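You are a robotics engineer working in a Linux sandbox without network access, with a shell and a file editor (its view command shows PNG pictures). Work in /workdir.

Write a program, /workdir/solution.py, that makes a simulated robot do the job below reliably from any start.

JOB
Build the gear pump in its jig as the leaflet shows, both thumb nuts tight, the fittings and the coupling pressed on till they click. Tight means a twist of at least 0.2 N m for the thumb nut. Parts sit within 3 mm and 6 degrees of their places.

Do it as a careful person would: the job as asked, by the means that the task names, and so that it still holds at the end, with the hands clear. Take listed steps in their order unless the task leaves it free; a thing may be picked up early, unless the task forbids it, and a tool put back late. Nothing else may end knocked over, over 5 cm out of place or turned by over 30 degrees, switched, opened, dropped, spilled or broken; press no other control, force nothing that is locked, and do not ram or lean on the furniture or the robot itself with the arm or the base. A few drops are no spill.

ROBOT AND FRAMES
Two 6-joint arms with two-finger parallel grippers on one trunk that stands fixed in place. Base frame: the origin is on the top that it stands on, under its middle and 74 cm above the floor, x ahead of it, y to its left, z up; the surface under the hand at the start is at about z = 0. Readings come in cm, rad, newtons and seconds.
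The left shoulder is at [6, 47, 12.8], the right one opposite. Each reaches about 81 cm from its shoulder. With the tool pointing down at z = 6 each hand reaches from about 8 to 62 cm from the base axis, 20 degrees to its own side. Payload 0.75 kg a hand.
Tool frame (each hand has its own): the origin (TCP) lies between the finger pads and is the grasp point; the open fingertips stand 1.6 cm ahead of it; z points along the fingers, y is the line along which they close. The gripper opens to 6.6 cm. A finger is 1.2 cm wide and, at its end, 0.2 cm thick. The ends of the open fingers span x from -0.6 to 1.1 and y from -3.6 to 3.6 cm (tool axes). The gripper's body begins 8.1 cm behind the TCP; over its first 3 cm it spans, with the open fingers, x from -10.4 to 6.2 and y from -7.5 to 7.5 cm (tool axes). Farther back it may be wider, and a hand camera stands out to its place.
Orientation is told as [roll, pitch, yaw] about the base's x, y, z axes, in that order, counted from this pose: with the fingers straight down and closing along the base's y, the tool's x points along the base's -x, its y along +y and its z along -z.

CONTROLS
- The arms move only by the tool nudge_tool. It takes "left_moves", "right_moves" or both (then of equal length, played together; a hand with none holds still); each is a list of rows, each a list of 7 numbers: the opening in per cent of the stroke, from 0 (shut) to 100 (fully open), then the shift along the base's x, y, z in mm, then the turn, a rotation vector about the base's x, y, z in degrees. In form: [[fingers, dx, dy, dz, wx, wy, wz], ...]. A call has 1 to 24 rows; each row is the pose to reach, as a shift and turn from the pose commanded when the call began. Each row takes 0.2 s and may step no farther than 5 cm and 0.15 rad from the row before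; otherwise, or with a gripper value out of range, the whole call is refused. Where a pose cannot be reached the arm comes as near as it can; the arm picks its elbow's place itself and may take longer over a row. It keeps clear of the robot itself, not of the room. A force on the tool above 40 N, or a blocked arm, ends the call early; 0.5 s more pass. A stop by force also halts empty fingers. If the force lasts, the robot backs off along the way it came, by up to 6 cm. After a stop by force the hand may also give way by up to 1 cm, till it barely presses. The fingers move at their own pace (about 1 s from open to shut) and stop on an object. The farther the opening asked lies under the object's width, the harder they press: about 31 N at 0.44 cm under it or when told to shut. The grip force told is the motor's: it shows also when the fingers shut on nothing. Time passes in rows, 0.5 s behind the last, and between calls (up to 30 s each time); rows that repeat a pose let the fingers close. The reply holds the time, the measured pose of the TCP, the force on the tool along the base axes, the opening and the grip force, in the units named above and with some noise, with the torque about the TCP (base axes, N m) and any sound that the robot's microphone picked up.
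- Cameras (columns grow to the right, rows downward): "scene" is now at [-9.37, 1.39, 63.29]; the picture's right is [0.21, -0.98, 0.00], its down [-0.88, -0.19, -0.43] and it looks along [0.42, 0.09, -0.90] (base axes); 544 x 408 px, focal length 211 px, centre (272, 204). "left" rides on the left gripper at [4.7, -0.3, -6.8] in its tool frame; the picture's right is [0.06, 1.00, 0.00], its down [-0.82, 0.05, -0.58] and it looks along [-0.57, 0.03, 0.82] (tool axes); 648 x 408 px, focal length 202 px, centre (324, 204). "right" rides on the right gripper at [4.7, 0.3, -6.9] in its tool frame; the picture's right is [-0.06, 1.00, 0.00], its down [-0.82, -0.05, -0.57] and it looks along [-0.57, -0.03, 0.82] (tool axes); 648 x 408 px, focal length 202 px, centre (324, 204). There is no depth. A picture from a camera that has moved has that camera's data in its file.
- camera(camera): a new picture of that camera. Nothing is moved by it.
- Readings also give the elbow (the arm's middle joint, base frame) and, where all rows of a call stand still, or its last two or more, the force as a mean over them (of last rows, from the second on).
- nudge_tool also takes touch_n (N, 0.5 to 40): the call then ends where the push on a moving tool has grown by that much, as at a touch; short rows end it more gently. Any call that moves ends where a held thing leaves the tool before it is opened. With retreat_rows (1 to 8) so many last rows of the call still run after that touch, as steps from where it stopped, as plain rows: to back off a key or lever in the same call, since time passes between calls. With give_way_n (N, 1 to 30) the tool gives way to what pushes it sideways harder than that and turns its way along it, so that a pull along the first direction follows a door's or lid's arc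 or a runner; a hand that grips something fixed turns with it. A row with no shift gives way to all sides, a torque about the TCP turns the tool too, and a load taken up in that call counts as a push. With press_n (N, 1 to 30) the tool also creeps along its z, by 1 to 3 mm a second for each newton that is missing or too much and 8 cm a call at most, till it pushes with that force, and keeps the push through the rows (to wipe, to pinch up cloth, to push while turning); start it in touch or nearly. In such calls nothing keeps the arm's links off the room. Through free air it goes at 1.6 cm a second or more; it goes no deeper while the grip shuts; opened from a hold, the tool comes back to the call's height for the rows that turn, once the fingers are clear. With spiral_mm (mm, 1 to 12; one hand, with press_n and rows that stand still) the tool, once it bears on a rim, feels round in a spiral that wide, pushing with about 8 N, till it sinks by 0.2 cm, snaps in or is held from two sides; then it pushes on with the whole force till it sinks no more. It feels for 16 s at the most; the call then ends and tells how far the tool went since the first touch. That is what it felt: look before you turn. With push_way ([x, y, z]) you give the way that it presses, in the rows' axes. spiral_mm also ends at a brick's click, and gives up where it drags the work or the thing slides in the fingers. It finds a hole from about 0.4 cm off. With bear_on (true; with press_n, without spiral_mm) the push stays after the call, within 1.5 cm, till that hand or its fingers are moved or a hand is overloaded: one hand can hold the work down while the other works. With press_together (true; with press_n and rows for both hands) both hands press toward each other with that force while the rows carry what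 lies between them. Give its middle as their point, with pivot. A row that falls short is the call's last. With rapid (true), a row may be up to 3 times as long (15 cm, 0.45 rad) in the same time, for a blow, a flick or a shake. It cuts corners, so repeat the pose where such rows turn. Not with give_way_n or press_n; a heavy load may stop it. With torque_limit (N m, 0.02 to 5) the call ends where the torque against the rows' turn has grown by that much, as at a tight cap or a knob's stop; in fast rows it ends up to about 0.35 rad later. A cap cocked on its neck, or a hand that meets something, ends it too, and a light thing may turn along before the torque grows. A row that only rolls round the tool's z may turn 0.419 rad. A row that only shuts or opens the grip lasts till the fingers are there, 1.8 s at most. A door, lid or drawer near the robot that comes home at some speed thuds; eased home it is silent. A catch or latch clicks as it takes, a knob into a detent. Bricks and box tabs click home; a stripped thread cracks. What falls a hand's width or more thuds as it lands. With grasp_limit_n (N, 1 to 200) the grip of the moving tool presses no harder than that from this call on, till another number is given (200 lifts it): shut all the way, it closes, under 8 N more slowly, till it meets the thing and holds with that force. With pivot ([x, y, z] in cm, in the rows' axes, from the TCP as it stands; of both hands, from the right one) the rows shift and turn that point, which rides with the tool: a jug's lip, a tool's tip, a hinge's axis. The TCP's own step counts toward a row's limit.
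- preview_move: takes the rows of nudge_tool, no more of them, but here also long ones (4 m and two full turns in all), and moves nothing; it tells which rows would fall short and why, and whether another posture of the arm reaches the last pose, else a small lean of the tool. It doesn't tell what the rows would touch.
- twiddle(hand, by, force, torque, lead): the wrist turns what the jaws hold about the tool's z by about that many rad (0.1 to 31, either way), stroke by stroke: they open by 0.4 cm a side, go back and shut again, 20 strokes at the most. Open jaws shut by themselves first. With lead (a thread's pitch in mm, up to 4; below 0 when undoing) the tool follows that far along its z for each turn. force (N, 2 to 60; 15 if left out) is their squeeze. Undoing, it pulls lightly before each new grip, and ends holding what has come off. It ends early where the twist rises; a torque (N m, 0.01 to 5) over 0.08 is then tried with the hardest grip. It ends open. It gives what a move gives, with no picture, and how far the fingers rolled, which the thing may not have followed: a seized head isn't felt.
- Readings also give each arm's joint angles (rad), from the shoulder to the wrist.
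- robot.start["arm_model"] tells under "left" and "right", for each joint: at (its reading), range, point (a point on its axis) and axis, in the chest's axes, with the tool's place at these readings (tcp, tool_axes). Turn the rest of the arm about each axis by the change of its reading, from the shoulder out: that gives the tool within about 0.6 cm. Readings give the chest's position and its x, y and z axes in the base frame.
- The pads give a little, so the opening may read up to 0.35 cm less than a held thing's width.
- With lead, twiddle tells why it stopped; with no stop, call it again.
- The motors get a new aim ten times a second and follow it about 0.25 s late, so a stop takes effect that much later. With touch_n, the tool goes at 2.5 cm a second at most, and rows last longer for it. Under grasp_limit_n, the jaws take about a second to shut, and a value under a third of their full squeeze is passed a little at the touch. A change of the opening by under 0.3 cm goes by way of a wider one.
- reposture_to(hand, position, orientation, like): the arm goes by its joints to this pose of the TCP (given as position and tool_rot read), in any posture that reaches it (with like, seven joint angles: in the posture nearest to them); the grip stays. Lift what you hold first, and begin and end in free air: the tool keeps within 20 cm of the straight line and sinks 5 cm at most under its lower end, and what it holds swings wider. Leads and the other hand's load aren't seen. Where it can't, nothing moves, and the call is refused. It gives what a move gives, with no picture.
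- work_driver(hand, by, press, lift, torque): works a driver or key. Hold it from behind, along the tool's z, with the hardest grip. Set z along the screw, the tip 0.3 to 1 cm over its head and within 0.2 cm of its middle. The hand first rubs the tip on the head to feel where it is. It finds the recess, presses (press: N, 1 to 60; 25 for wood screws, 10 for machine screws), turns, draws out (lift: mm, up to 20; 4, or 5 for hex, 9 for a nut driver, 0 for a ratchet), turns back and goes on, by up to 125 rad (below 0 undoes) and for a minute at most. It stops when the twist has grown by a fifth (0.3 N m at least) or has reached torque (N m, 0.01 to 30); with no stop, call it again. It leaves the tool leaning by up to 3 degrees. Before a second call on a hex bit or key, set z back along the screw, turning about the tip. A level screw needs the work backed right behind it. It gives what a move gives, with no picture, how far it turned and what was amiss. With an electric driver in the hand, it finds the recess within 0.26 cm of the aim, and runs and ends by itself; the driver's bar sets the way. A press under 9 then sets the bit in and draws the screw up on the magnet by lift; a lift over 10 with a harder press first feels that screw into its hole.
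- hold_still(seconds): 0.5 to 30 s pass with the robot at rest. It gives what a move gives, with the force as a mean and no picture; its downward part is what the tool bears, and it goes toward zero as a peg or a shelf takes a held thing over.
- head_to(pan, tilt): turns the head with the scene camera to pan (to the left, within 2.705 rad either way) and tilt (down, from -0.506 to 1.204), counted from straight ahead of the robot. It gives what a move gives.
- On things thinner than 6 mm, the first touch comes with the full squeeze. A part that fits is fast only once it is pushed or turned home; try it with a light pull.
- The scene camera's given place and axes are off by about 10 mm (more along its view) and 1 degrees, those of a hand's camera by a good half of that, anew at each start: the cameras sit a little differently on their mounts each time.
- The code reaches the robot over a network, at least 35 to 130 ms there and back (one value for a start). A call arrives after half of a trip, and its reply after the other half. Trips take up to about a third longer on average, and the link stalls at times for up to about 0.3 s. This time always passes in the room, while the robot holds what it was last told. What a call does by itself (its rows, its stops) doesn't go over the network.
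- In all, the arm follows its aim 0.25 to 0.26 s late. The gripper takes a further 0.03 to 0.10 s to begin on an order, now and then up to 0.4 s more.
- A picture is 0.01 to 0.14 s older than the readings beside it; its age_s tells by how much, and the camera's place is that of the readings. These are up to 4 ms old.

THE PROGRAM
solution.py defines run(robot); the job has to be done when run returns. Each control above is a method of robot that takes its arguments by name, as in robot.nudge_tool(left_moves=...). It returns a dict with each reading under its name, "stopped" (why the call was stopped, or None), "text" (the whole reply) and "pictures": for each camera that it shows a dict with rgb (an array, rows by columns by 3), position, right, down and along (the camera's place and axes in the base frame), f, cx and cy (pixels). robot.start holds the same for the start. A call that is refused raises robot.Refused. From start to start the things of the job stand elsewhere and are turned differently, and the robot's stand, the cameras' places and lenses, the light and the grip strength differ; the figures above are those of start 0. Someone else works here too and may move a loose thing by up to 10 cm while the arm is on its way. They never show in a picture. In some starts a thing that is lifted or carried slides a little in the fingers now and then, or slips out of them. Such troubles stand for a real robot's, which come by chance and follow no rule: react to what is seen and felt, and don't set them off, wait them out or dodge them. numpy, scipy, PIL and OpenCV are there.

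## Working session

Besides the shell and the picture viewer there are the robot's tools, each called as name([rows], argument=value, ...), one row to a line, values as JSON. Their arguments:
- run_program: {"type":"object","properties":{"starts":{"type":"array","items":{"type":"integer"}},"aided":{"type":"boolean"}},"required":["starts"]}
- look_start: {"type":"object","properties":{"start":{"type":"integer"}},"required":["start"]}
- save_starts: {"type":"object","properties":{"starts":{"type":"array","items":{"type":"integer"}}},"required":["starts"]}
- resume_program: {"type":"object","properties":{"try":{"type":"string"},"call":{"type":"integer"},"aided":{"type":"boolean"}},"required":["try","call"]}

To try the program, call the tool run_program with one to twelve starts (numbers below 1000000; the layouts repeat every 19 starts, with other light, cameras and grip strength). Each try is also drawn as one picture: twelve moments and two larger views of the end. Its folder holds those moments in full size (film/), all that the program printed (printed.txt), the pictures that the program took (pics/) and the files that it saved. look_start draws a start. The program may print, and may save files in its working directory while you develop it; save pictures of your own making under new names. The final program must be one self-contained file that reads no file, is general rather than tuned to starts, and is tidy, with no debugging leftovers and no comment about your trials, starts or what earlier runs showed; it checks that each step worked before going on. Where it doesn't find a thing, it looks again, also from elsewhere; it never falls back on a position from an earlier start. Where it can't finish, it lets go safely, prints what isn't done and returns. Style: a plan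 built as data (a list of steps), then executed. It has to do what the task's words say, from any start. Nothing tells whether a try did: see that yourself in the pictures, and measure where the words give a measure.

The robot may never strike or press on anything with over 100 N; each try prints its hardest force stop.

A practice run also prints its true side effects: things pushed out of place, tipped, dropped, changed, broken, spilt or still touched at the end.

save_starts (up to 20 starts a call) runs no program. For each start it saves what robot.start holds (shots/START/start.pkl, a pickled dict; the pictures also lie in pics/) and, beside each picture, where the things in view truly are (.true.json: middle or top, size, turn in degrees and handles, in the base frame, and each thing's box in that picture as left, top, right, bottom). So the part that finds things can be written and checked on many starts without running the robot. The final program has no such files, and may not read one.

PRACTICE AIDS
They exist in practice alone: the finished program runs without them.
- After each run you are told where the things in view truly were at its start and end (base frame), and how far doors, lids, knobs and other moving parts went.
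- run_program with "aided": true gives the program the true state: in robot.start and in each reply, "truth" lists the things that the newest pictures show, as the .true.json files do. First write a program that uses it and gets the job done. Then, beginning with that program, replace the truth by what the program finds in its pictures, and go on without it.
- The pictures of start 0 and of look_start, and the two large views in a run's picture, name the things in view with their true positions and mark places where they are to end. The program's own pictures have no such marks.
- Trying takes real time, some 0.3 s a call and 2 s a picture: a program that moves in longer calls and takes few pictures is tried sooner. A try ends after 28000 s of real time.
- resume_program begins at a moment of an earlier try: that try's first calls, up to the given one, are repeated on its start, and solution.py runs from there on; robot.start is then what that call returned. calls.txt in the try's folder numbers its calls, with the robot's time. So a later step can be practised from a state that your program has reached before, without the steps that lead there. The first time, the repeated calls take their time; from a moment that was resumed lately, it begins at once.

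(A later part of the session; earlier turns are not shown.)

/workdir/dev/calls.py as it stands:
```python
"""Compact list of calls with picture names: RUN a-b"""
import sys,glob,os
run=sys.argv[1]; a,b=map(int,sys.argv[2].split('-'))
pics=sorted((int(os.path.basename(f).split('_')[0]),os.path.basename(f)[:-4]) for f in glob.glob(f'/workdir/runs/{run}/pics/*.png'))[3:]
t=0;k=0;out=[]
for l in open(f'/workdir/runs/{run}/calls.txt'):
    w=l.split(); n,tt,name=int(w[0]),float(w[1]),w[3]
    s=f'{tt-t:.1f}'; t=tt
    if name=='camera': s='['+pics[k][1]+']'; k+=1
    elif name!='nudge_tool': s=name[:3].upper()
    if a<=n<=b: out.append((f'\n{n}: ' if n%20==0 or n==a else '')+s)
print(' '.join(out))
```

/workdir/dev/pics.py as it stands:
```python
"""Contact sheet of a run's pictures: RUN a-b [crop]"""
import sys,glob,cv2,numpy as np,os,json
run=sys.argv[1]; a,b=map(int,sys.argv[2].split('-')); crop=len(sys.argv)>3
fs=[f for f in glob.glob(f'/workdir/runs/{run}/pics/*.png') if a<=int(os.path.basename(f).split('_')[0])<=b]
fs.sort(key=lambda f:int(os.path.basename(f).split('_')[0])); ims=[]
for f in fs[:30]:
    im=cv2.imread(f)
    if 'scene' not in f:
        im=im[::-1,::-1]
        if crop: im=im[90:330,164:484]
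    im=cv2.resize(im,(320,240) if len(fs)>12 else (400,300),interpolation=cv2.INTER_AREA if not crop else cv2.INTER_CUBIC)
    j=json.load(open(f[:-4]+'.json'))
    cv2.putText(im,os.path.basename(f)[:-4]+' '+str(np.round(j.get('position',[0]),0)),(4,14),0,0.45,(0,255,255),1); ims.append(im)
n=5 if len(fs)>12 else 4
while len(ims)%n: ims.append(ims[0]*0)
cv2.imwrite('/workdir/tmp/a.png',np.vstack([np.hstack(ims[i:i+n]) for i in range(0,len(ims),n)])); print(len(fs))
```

View /workdir/tmp/ends.png

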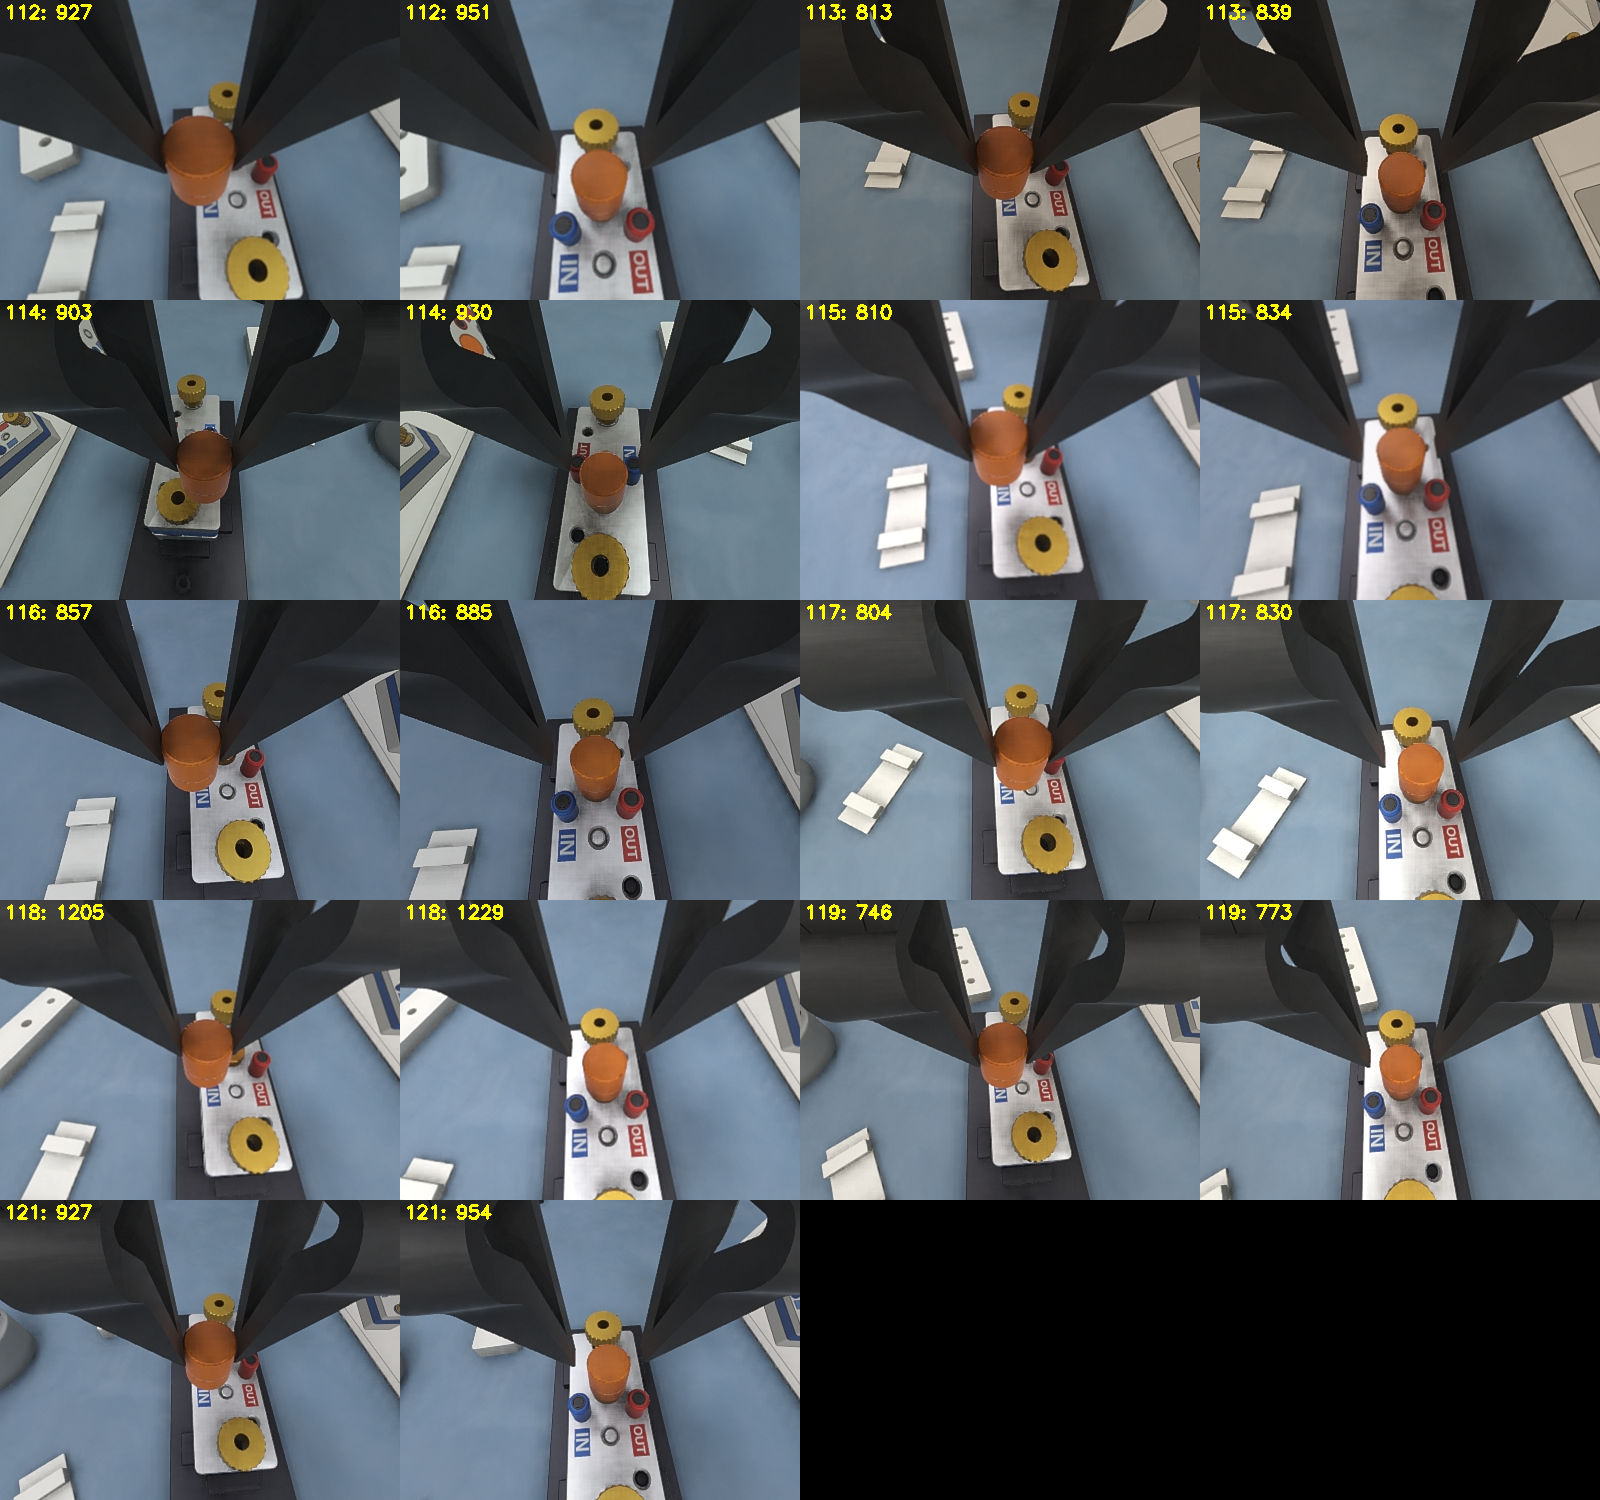

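```bash
cd /workdir; ./py dev/calls.py 048_start120 120-180; ./py dev/pics.py 048_start120 168-327 crop; cp tmp/a.png tmp/b1.png;  ./py dev/pics.py 048_start120 230-349 crop; cp tmp/a.png tmp/b2.png; ./py dev/pics.py 048_start120 380-483 crop; cp tmp/a.png tmp/b3.png; cat dev/src/c_parts.py
```

```text
120: 1.1 1.0 1.4 2.1 1.5 [148_left] 5.8 [151_left] 1.4 1.0 [154_left] 1.3 1.0 1.4 1.4 1.4 5.4 1.0 [163_left] 1.4 
140: [165_left] 1.8 [167_left] 2.1 1.4 [170_left] [171_left] 1.0 1.0 1.0 1.1 1.0 1.2 1.4 1.0 1.0 1.0 1.0 0.9 2.1 
160: 1.6 [187_left] 3.9 [189_left] 1.5 1.2 [193_left] 1.5 1.4 1.4 1.4 2.0 2.2 1.8 REP 3.0 5.5 3.6 [206_right] 3.9 
180: [208_right]
38
29
33


# ---------------------------------------------------------------- the things on the bench

STUDS = [(0, 5.4), (0, -5.4)]
DOWEL_HOLES = [(1.6, 3.9), (1.6, -3.9)]
DRIVE_HOLE, IDLER_HOLE = (0, 1.52), (0, -1.52)
INLET_PORT, OUTLET_PORT = (-1.8, 0), (1.8, 0)
PLATE_TOP, BASE_TOP, HOUSING_TOP, COVER_TOP, STUD_TOP = 0.8, 3.0, 4.5, 5.7, 6.7
TOOTH = np.pi / 6


def jig_shape():
    """The jig with the pump's base in it. The dowel holes lie toward x."""
    shape = Shape(0.3).box(5, 11, 0, PLATE_TOP).box(2.7, 6.7, PLATE_TOP, BASE_TOP)
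    shape.frame(5, 11, PLATE_TOP, side=-1, rim=1).frame(5, 11, 0, side=-1).frame(2.7, 6.7, BASE_TOP, side=1)
    shape.box(2, 7.95, PLATE_TOP, 2)
    for sign in (1, -1):
        shape.box(3.95, 1.2, PLATE_TOP, 2, (0, 4.8 * sign)).post(0.6, PLATE_TOP, 1.3, (0, 9.7 * sign))
    for centre in STUDS:
        shape.post(0.42, BASE_TOP, STUD_TOP, centre)
    for centre in DOWEL_HOLES:
        shape.ring(0.49, BASE_TOP, centre, side=-1)
    for centre in (DRIVE_HOLE, IDLER_HOLE):
        shape.ring(0.59, BASE_TOP, centre, side=-1)
    return shape


def gear_shape(low):
    shape, top = Shape().post(1.75, low, low + 1.4), low + 1.4
    flank = np.array([(1.14, -0.17, top), (1.45, -0.18, top), (1.75, -0.05, top)])
    corners = carry(about(Z, TOOTH * np.arange(12)), np.r_[flank, flank[::-1] * [1, -1, 1]]).reshape(-1, 3)
    for index in range(72):
        if index % 6 != 2:
            shape.line(corners[index - 72], corners[index - 71], side=1)
    return shape


def plate_shape(height):
    shape = Shape(0.2).box(2.7, 6.7, 0, height).frame(2.7, 6.7, height).frame(2.7, 6.7, 0)
    for centres, radius in ((STUDS, 0.53), (DOWEL_HOLES, 0.49)):
        for centre in centres:
            shape.ring(radius, height, centre)
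    return shape


def housing_shape():
    shape = plate_shape(1.5)
    for centre in (DRIVE_HOLE, IDLER_HOLE):
        rim = Shape(0.2).ring(1.82, 1.5, centre).edges
        shape.edges = np.r_[shape.edges, rim[rim[:, 1] * centre[1] > 0.6]]
    return shape


def cover_shape():
    return plate_shape(1.2).ring(0.87, 1.2, DRIVE_HOLE).ring(0.59, 1.2, IDLER_HOLE).ring(0.56, 1.2, INLET_PORT)


def fitting_shape(stub):
    return Shape().drum(0.65, 0.8, 3.1, 0.18).drum(stub, 0, 0.9, 0.05, ends=[-1]).ring(0.42, 3.1)


def collar_shape(radius, neck, height, hole):
    shape = Shape().drum(radius, neck, height, 0.05, ends=[-1]).drum(0.8, 0, neck + 0.1, 0.05, ends=[-1])
    return shape.ring(radius - 0.02, height).ring(hole, height, side=-1).ring(hole, 0, side=-1)


def rest_shape():
    shape, rib = Shape().box(4.5, 1.8, 0, 0.4).frame(4.5, 1.8, 0.4, side=1), Shape().box(0.6, 1.8, 0, 1.2)
    return shape.join(rib, pose(2.6 * X)).join(rib, pose(-2.6 * X))


def hull(corners, spacing=1.0):
    shape = Shape(spacing)
    shape.solids.append(Solid(corners))
    return shape


def leaflet_shape():
    """The leaflet on its stand. Its origin is at the middle of its near edge."""
    face = np.array([(0, 21, 0.2), (0, -21, 0.2), (12.5, -21, 26.5), (12.5, 21, 26.5)])
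    shape = hull(np.r_[face, lattice((0, 19.3), (-21, 21), [0])])
    for a, b in zip(face, np.roll(face, 1, 0)):
        shape.line(b, a, trim=1)
    return shape


def hand_points(opening):
    """Points all over the gripper, in the tool frame."""
    points = [lattice((-3.2, 0, 3.2), np.linspace(-7.5, 7.5, 7), (-8.1, -11.5)),
              lattice((3.5, 6.3), (-1.3, 1.3), (-5.8, -8.5)),
              lattice((-10.4, -8, -5), (-2.5, 0, 2.5), (-10, -12.5, -15)),
              circle(3.5, -16, count=8), circle(3.5, -21, count=8)]
    for z in (1.85, 1.4, 0.9, 0.3, -0.4, -1.2, -2, -3, -4, -5.5):
        back, front, inner, outer = (np.interp(-z, (-1.9, 2, 4, 5.5), values) for values in (
            (-0.2, -1.6, -2.3, -2.9), (0.8, 1.6, 3.3, 3.8), (0, 0.4, 0.6, 0.75), (0.2, 1.85, 2.8, 3.3)))
        sides = opening / 2 + np.linspace(inner, outer, 2 if z > 0 else 3)
        points.append(lattice(np.linspace(back, front, 4), np.r_[sides, -sides], [z]))
    return np.concatenate(points)


def spikes(obstacles):
    """The tops of the obstacles that are thin enough to pass between the points of the gripper."""
    return np.concatenate([carry(T, solid.corners[solid.corners[:, 2] > solid.corners[:, 2].max() - 0.01][::4])
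                           for shape, T in obstacles for solid in shape.solids if np.ptp(solid.corners[:, 0]) < 1.5])


def clearance(poses, points, obstacles, enough=4.0):
    """For each pose, how far the points that it carries stay from the (shape, pose) obstacles."""
    world = carry(poses, points)
    least = np.full(world.shape[:-1], float(enough))
    for shape, T in obstacles:
        corners = carry(T, shape.corners)
        near = ((world > corners.min(0) - enough) & (world < corners.max(0) + enough)).all(-1)
        if near.any():
            least[near] = np.minimum(least[near], shape.distance(carry(inv(T), world[near])))
    return least.min(-1)


def round_marks(paint, z, inner, outer):
    """Paint that shows on these circles, and not on those."""
    return [(paint, np.concatenate([circle(radius, z, count=12) for radius in radii]), weight)
            for radii, weight in ((inner, 1), (outer, -1))]


def border(half_x, half_y, z, centre=(0, 0)):
    return Shape(min(half_x, half_y, 2) / 2).frame(half_x, half_y, z, centre=centre, trim=0).edges[:, :3]


def box_marks(paint, half_x, half_y, z, weight=1.0):
    return [(paint, border(half_x - 0.5, half_y - 0.5, z), weight), (paint, border(half_x + 0.8, half_y + 0.8, z), -weight)]


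@dataclass(eq=False)
class Kind:
    """A sort of thing. Its frame has its origin under its middle and z up, as it is fitted."""
    name: str
    shape: Shape
    marks: list                 # (paint, points at one height, weight)
    turns: int = 24             # in how many ways round it is the same; 24 if it is round
    width: float = 0.0          # between the fingers
    grip: float = 0.0           # how high on it they pinch
    bearings: tuple = (0,)      # how the tool may be turned to it about z
    steepest: float = 0.53      # how far the tool may lean
    pinch: tuple = (0.3, 0, 1.55)   # where the fingers hold it, in the tool frame
    flips: bool = False         # whether it is the same upside down

    def __post_init__(self):
        self.pinch = np.array(self.pinch)
        self.radius, self.height = norm(self.shape.corners[:, :2]).max(), self.shape.corners[:, 2].max()
        self.spins = about(Z, np.arange(self.turns) * 2 * np.pi / self.turns)
        self.round, self.slim = self.turns == 24, self.radius < 0.7
        self.middle = np.array([0, 0, self.height / 2])
        self.flip = pose(self.height * Z, np.pi * X)
        self.lying = pose(self.radius * Z, np.pi / 2 * Y) @ pose(-self.middle)

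    def silhouette(self, eye):
        """Marks for any pose: its paint within its outline as seen from eye, and not just outside."""
        core, halo = [], []
        for solid in self.shape.solids:
            centre, spokes = solid.centre, solid.corners[::3] - solid.centre
            core += [centre + 0.75 * spokes, centre + spokes * [0.6, 0.6, 0.25]]
            halo += [centre + spokes + 0.5 * np.sign(spokes) * Z, centre + spokes * [1, 1, 0.5] + 0.5 * unit(spokes * [1, 1, 0])]
        halo = np.concatenate(halo)
        free = ~np.any([solid.hides(2 * halo - eye, eye, 0.25) for solid in self.shape.solids], 0)
        return [(self.marks[0][0], np.concatenate(core), 1), (self.marks[0][0], halo[free], -1)]

    def bare(self):
        """This kind as told by its edges alone; between the fingers its paint is in their shade."""
        return replace(self, marks=[])

    def blot(self):
        """This kind with marks by which it shows on a chart however it lies."""
        if self.turns < 12:
            return self
        size = np.hypot(self.radius, self.height / 2)
        return replace(self, marks=round_marks(self.marks[0][0], min(self.radius, self.height / 2), [0.7 * self.radius], [size + 0.7]))

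    def attitudes(self):
        """Poses, with its middle at the origin, that come near any way in which it may have landed."""
        yaws = about(Z, np.arange(24) * np.pi / 12)
        if self.turns < 12:
            turns = [yaws @ pose(turn=lean) for lean in 0.3 * np.array([0 * X, X, -X, Y, -Y])]
        else:
            slants = np.pi / 6 * np.arange(1, 4 if self.flips else 6)
            turns = [about(Z, [0] if self.round else TOOTH * np.arange(3) / 3)] + [yaws[::2] @ about(Y, slant) for slant in slants]
            turns += [] if self.flips else [about(Y, [np.pi])]
        return np.concatenate(turns) @ pose(-self.middle)


@dataclass(eq=False)
class Thing:
    kind: Kind
    pose: np.ndarray            # on the bench, or in the tool frame while it is held
    doubt: np.ndarray           # the covariance of that pose
    fitted: bool = False


MAST = hull(np.r_[circle(2.8, 12), circle(2.8, 50, (-10, 0))]).post(5.5, 0, 3).post(4.3, 0, 14)
ARM_FOOT = Shape().post(12, 0, 2.5).post(8, 0, 16)
JIG = jig_shape()
STAND = Kind("jig", JIG, box_marks("black", 5, 11, PLATE_TOP, 0.7) + box_marks("steel", 2.7, 6.7, BASE_TOP, 0.3), 2)
LEAFLET = Kind("leaflet", leaflet_shape(),
               [("steel", lattice([0.4], range(-20, 21), [0.7]), 0.6), ("steel", lattice([0.4], (-23, -22, 22, 23), [0.7]), -0.2),
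                ("mat", lattice([-0.8], range(-20, 21), [0]), 0.4)], 1)
CARTON = Kind("carton", Shape(0.7).box(7, 10, 0, 11).frame(7, 10, 11).frame(7, 10, 0),
              box_marks("warm", 7, 10, 11, 0.6) + box_marks("warm", 7, 10, 0.5, 0.4), 2)
SHAFT_BLOCK = Kind("shaft block", Shape().box(8.8, 2.3, 0, 1.8).frame(8.8, 2.3, 1.8, side=1), box_marks("white", 8.8, 2.3, 1.8), 2)
FITTING_BLOCK = Kind("fitting block", Shape().box(7, 2.3, 0, 1.8).frame(7, 2.3, 1.8, side=1), box_marks("white", 7, 2.3, 1.8), 2)
REST = Kind("ribbed rest", rest_shape(), box_marks("white", 4.5, 1.8, 0.5), 2)

CROSSWISE = (np.pi / 2, -np.pi / 2)
LABELS = [("red", border(0.3, 0.6, 1.2, (1.8, -1.9)), 0.5), ("blue", border(0.3, 0.5, 1.2, (-1.8, -1.8)), 0.3)]
AXLE = Kind("idler axle", Shape().drum(0.5, 0, 3.8, 0.15).ring(0.38, 3.79, side=1), round_marks("steel", 3.8, [0.2], [1.1]), 24, 1.0, 2.7, flips=True)
DOWEL = Kind("dowel", Shape().drum(0.4, 0, 3.6, 0.12, side=-1), round_marks("black", 3.2, [0.2], [1.1]), 24, 0.8, 2.6, flips=True)
DRIVE_GEAR = Kind("drive gear", gear_shape(1.1).drum(0.5, 0, 6.2, 0.15), round_marks("steel", 2.5, [0.8, 1.1], [2.3]), 12, 1.0, 4.6, (0, TOOTH / 2))
IDLER_GEAR = Kind("idler gear", gear_shape(0).ring(0.52, 1.4, side=-1), round_marks("bronze", 1.4, [0.9, 1.3], [2.3]), 12, 3.4, 0.7, (TOOTH / 2,), 0.36, flips=True)
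HOUSING = Kind("housing", housing_shape(), box_marks("blue", 2.7, 6.7, 1.5), 1, 5.4, 0.75, CROSSWISE)
COVER = Kind("cover", cover_shape(), box_marks("steel", 2.7, 6.7, 1.2, 0.6) + LABELS, 1, 5.4, 0.6, CROSSWISE)
WASHER = Kind("washer", Shape().drum(1.0, 0, 0.3, 0.05).ring(0.46, 0.3), round_marks("steel", 0.3, [0.75], [1.5]), 24, 2.0, 0.1, steepest=0.36, flips=True)
BUSH = Kind("bush", collar_shape(1.1, 1.0, 2.0, 0.52), round_marks("bronze", 2.0, [0.8], [1.8]), 24, 2.2, 1.5)
NUT = Kind("thumb nut", collar_shape(1.33, 1.2, 2.4, 0.44), round_marks("brass", 2.4, [0.9], [2.0]), 24, 2.66, 1.8, steepest=0.05, pinch=(0, 0, 1.1))
INLET = Kind("inlet fitting", fitting_shape(0.49), round_marks("blue", 2.3, [0.45], [1.4]), 24, 1.3, 2.2)
OUTLET = Kind("outlet fitting", fitting_shape(0.39), round_marks("red", 2.3, [0.45], [1.4]), 24, 1.3, 2.2)
COUPLING = Kind("coupling", Shape().drum(1.24, 0, 3.0, 0.09).ring(0.54, 0, side=-1), round_marks("orange", 3.0, [0.4, 0.9], [2.0]), 24, 2.5, 2.2)
STOCK = [LEAFLET, CARTON, HOUSING, SHAFT_BLOCK, FITTING_BLOCK, COVER, REST, NUT, NUT, COUPLING, BUSH, IDLER_GEAR,
         INLET, OUTLET, DOWEL, DOWEL, WASHER, WASHER, DRIVE_GEAR, AXLE]     # the easiest to tell come first
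HOLDERS = {DOWEL: (SHAFT_BLOCK, lattice((-6.6, -2.6, 2.6, 6.6), [0], [0.5])), WASHER: (REST, lattice((-2.6, 2.6), [0], [1.2]))}
```

View /workdir/tmp/b1.png

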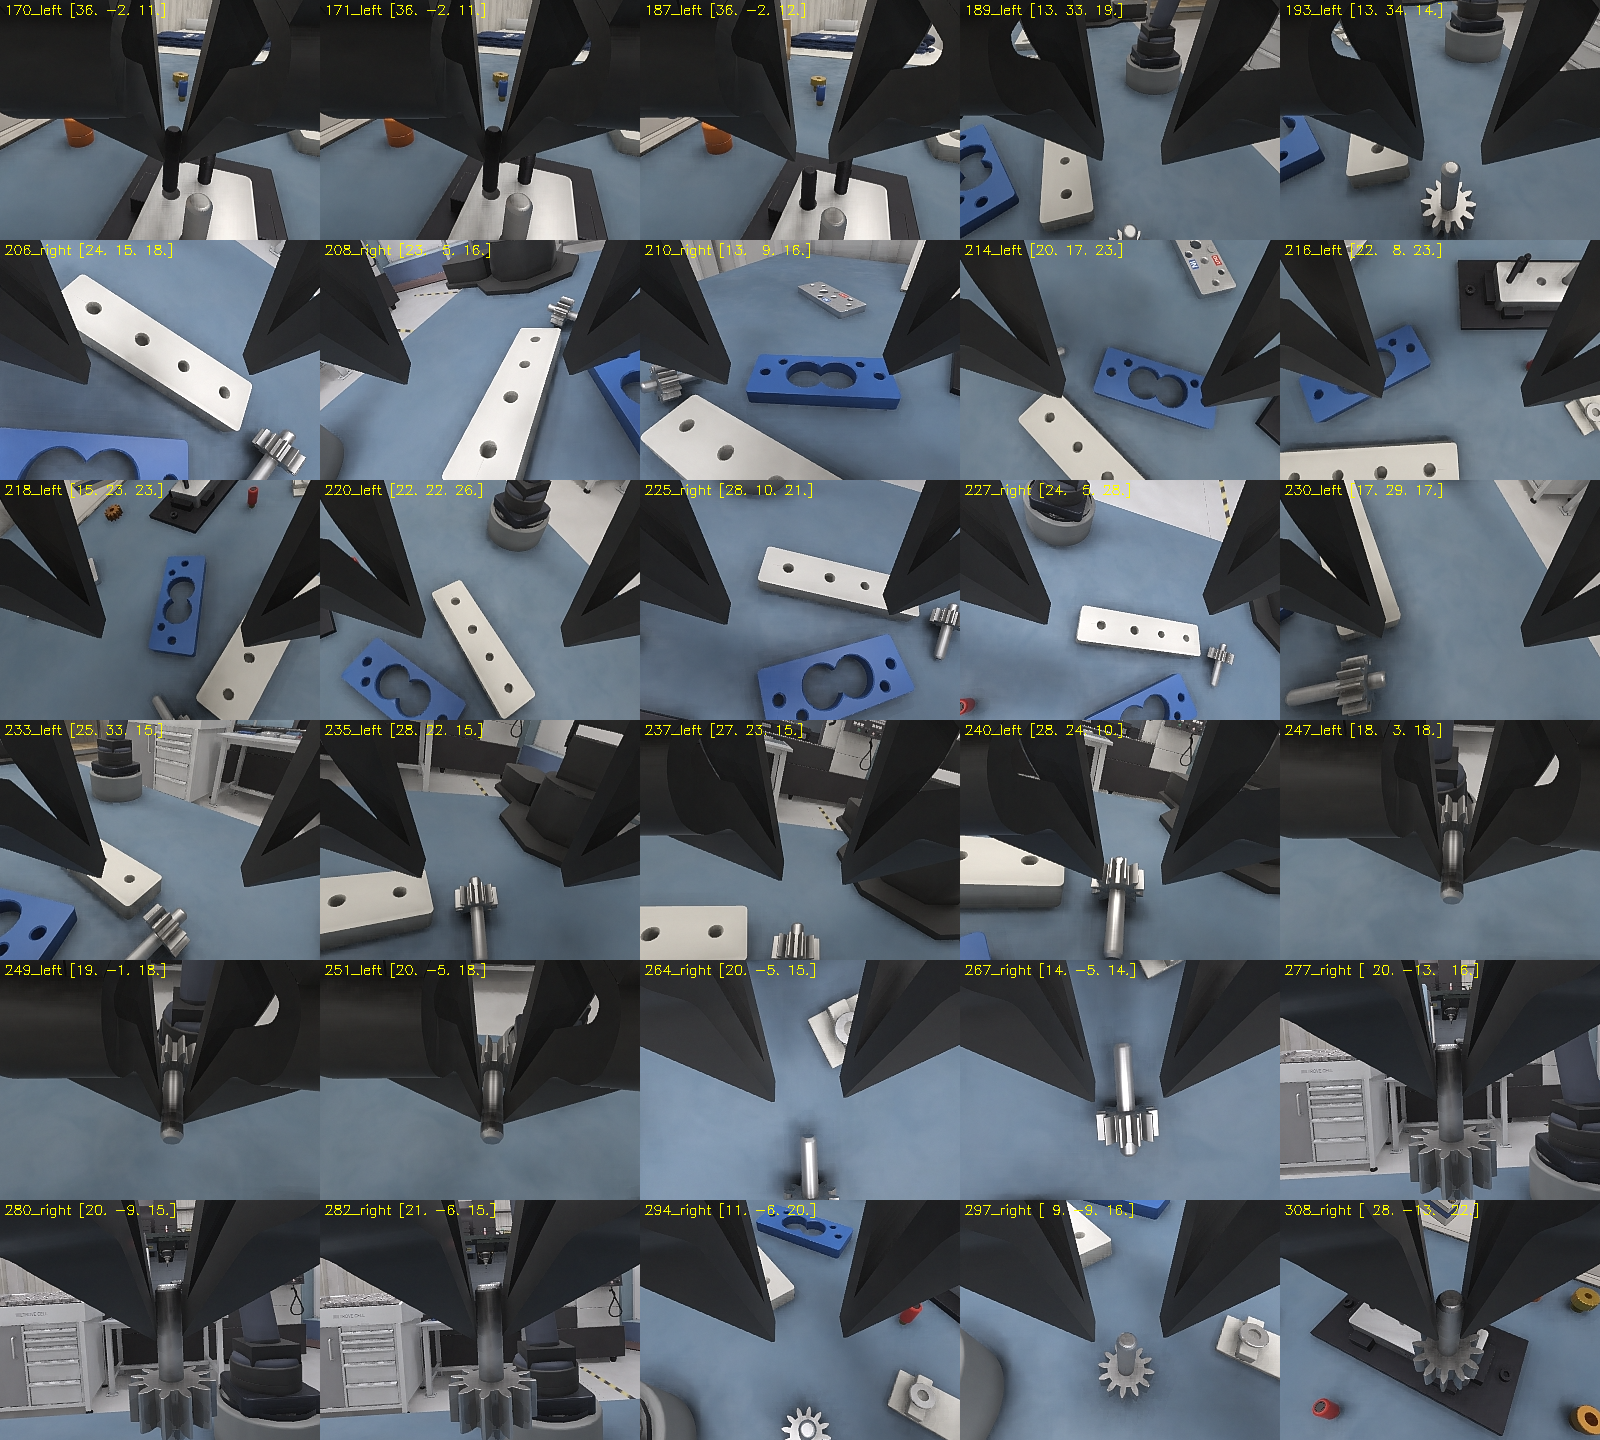

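```bash
cd /workdir; ./py dev/pics.py 048_start120 308-398 crop; cp tmp/a.png tmp/b2.png; ./py dev/pics.py 048_start120 395-483 crop; cp tmp/a.png tmp/b3.png
```

```text
31
26
```

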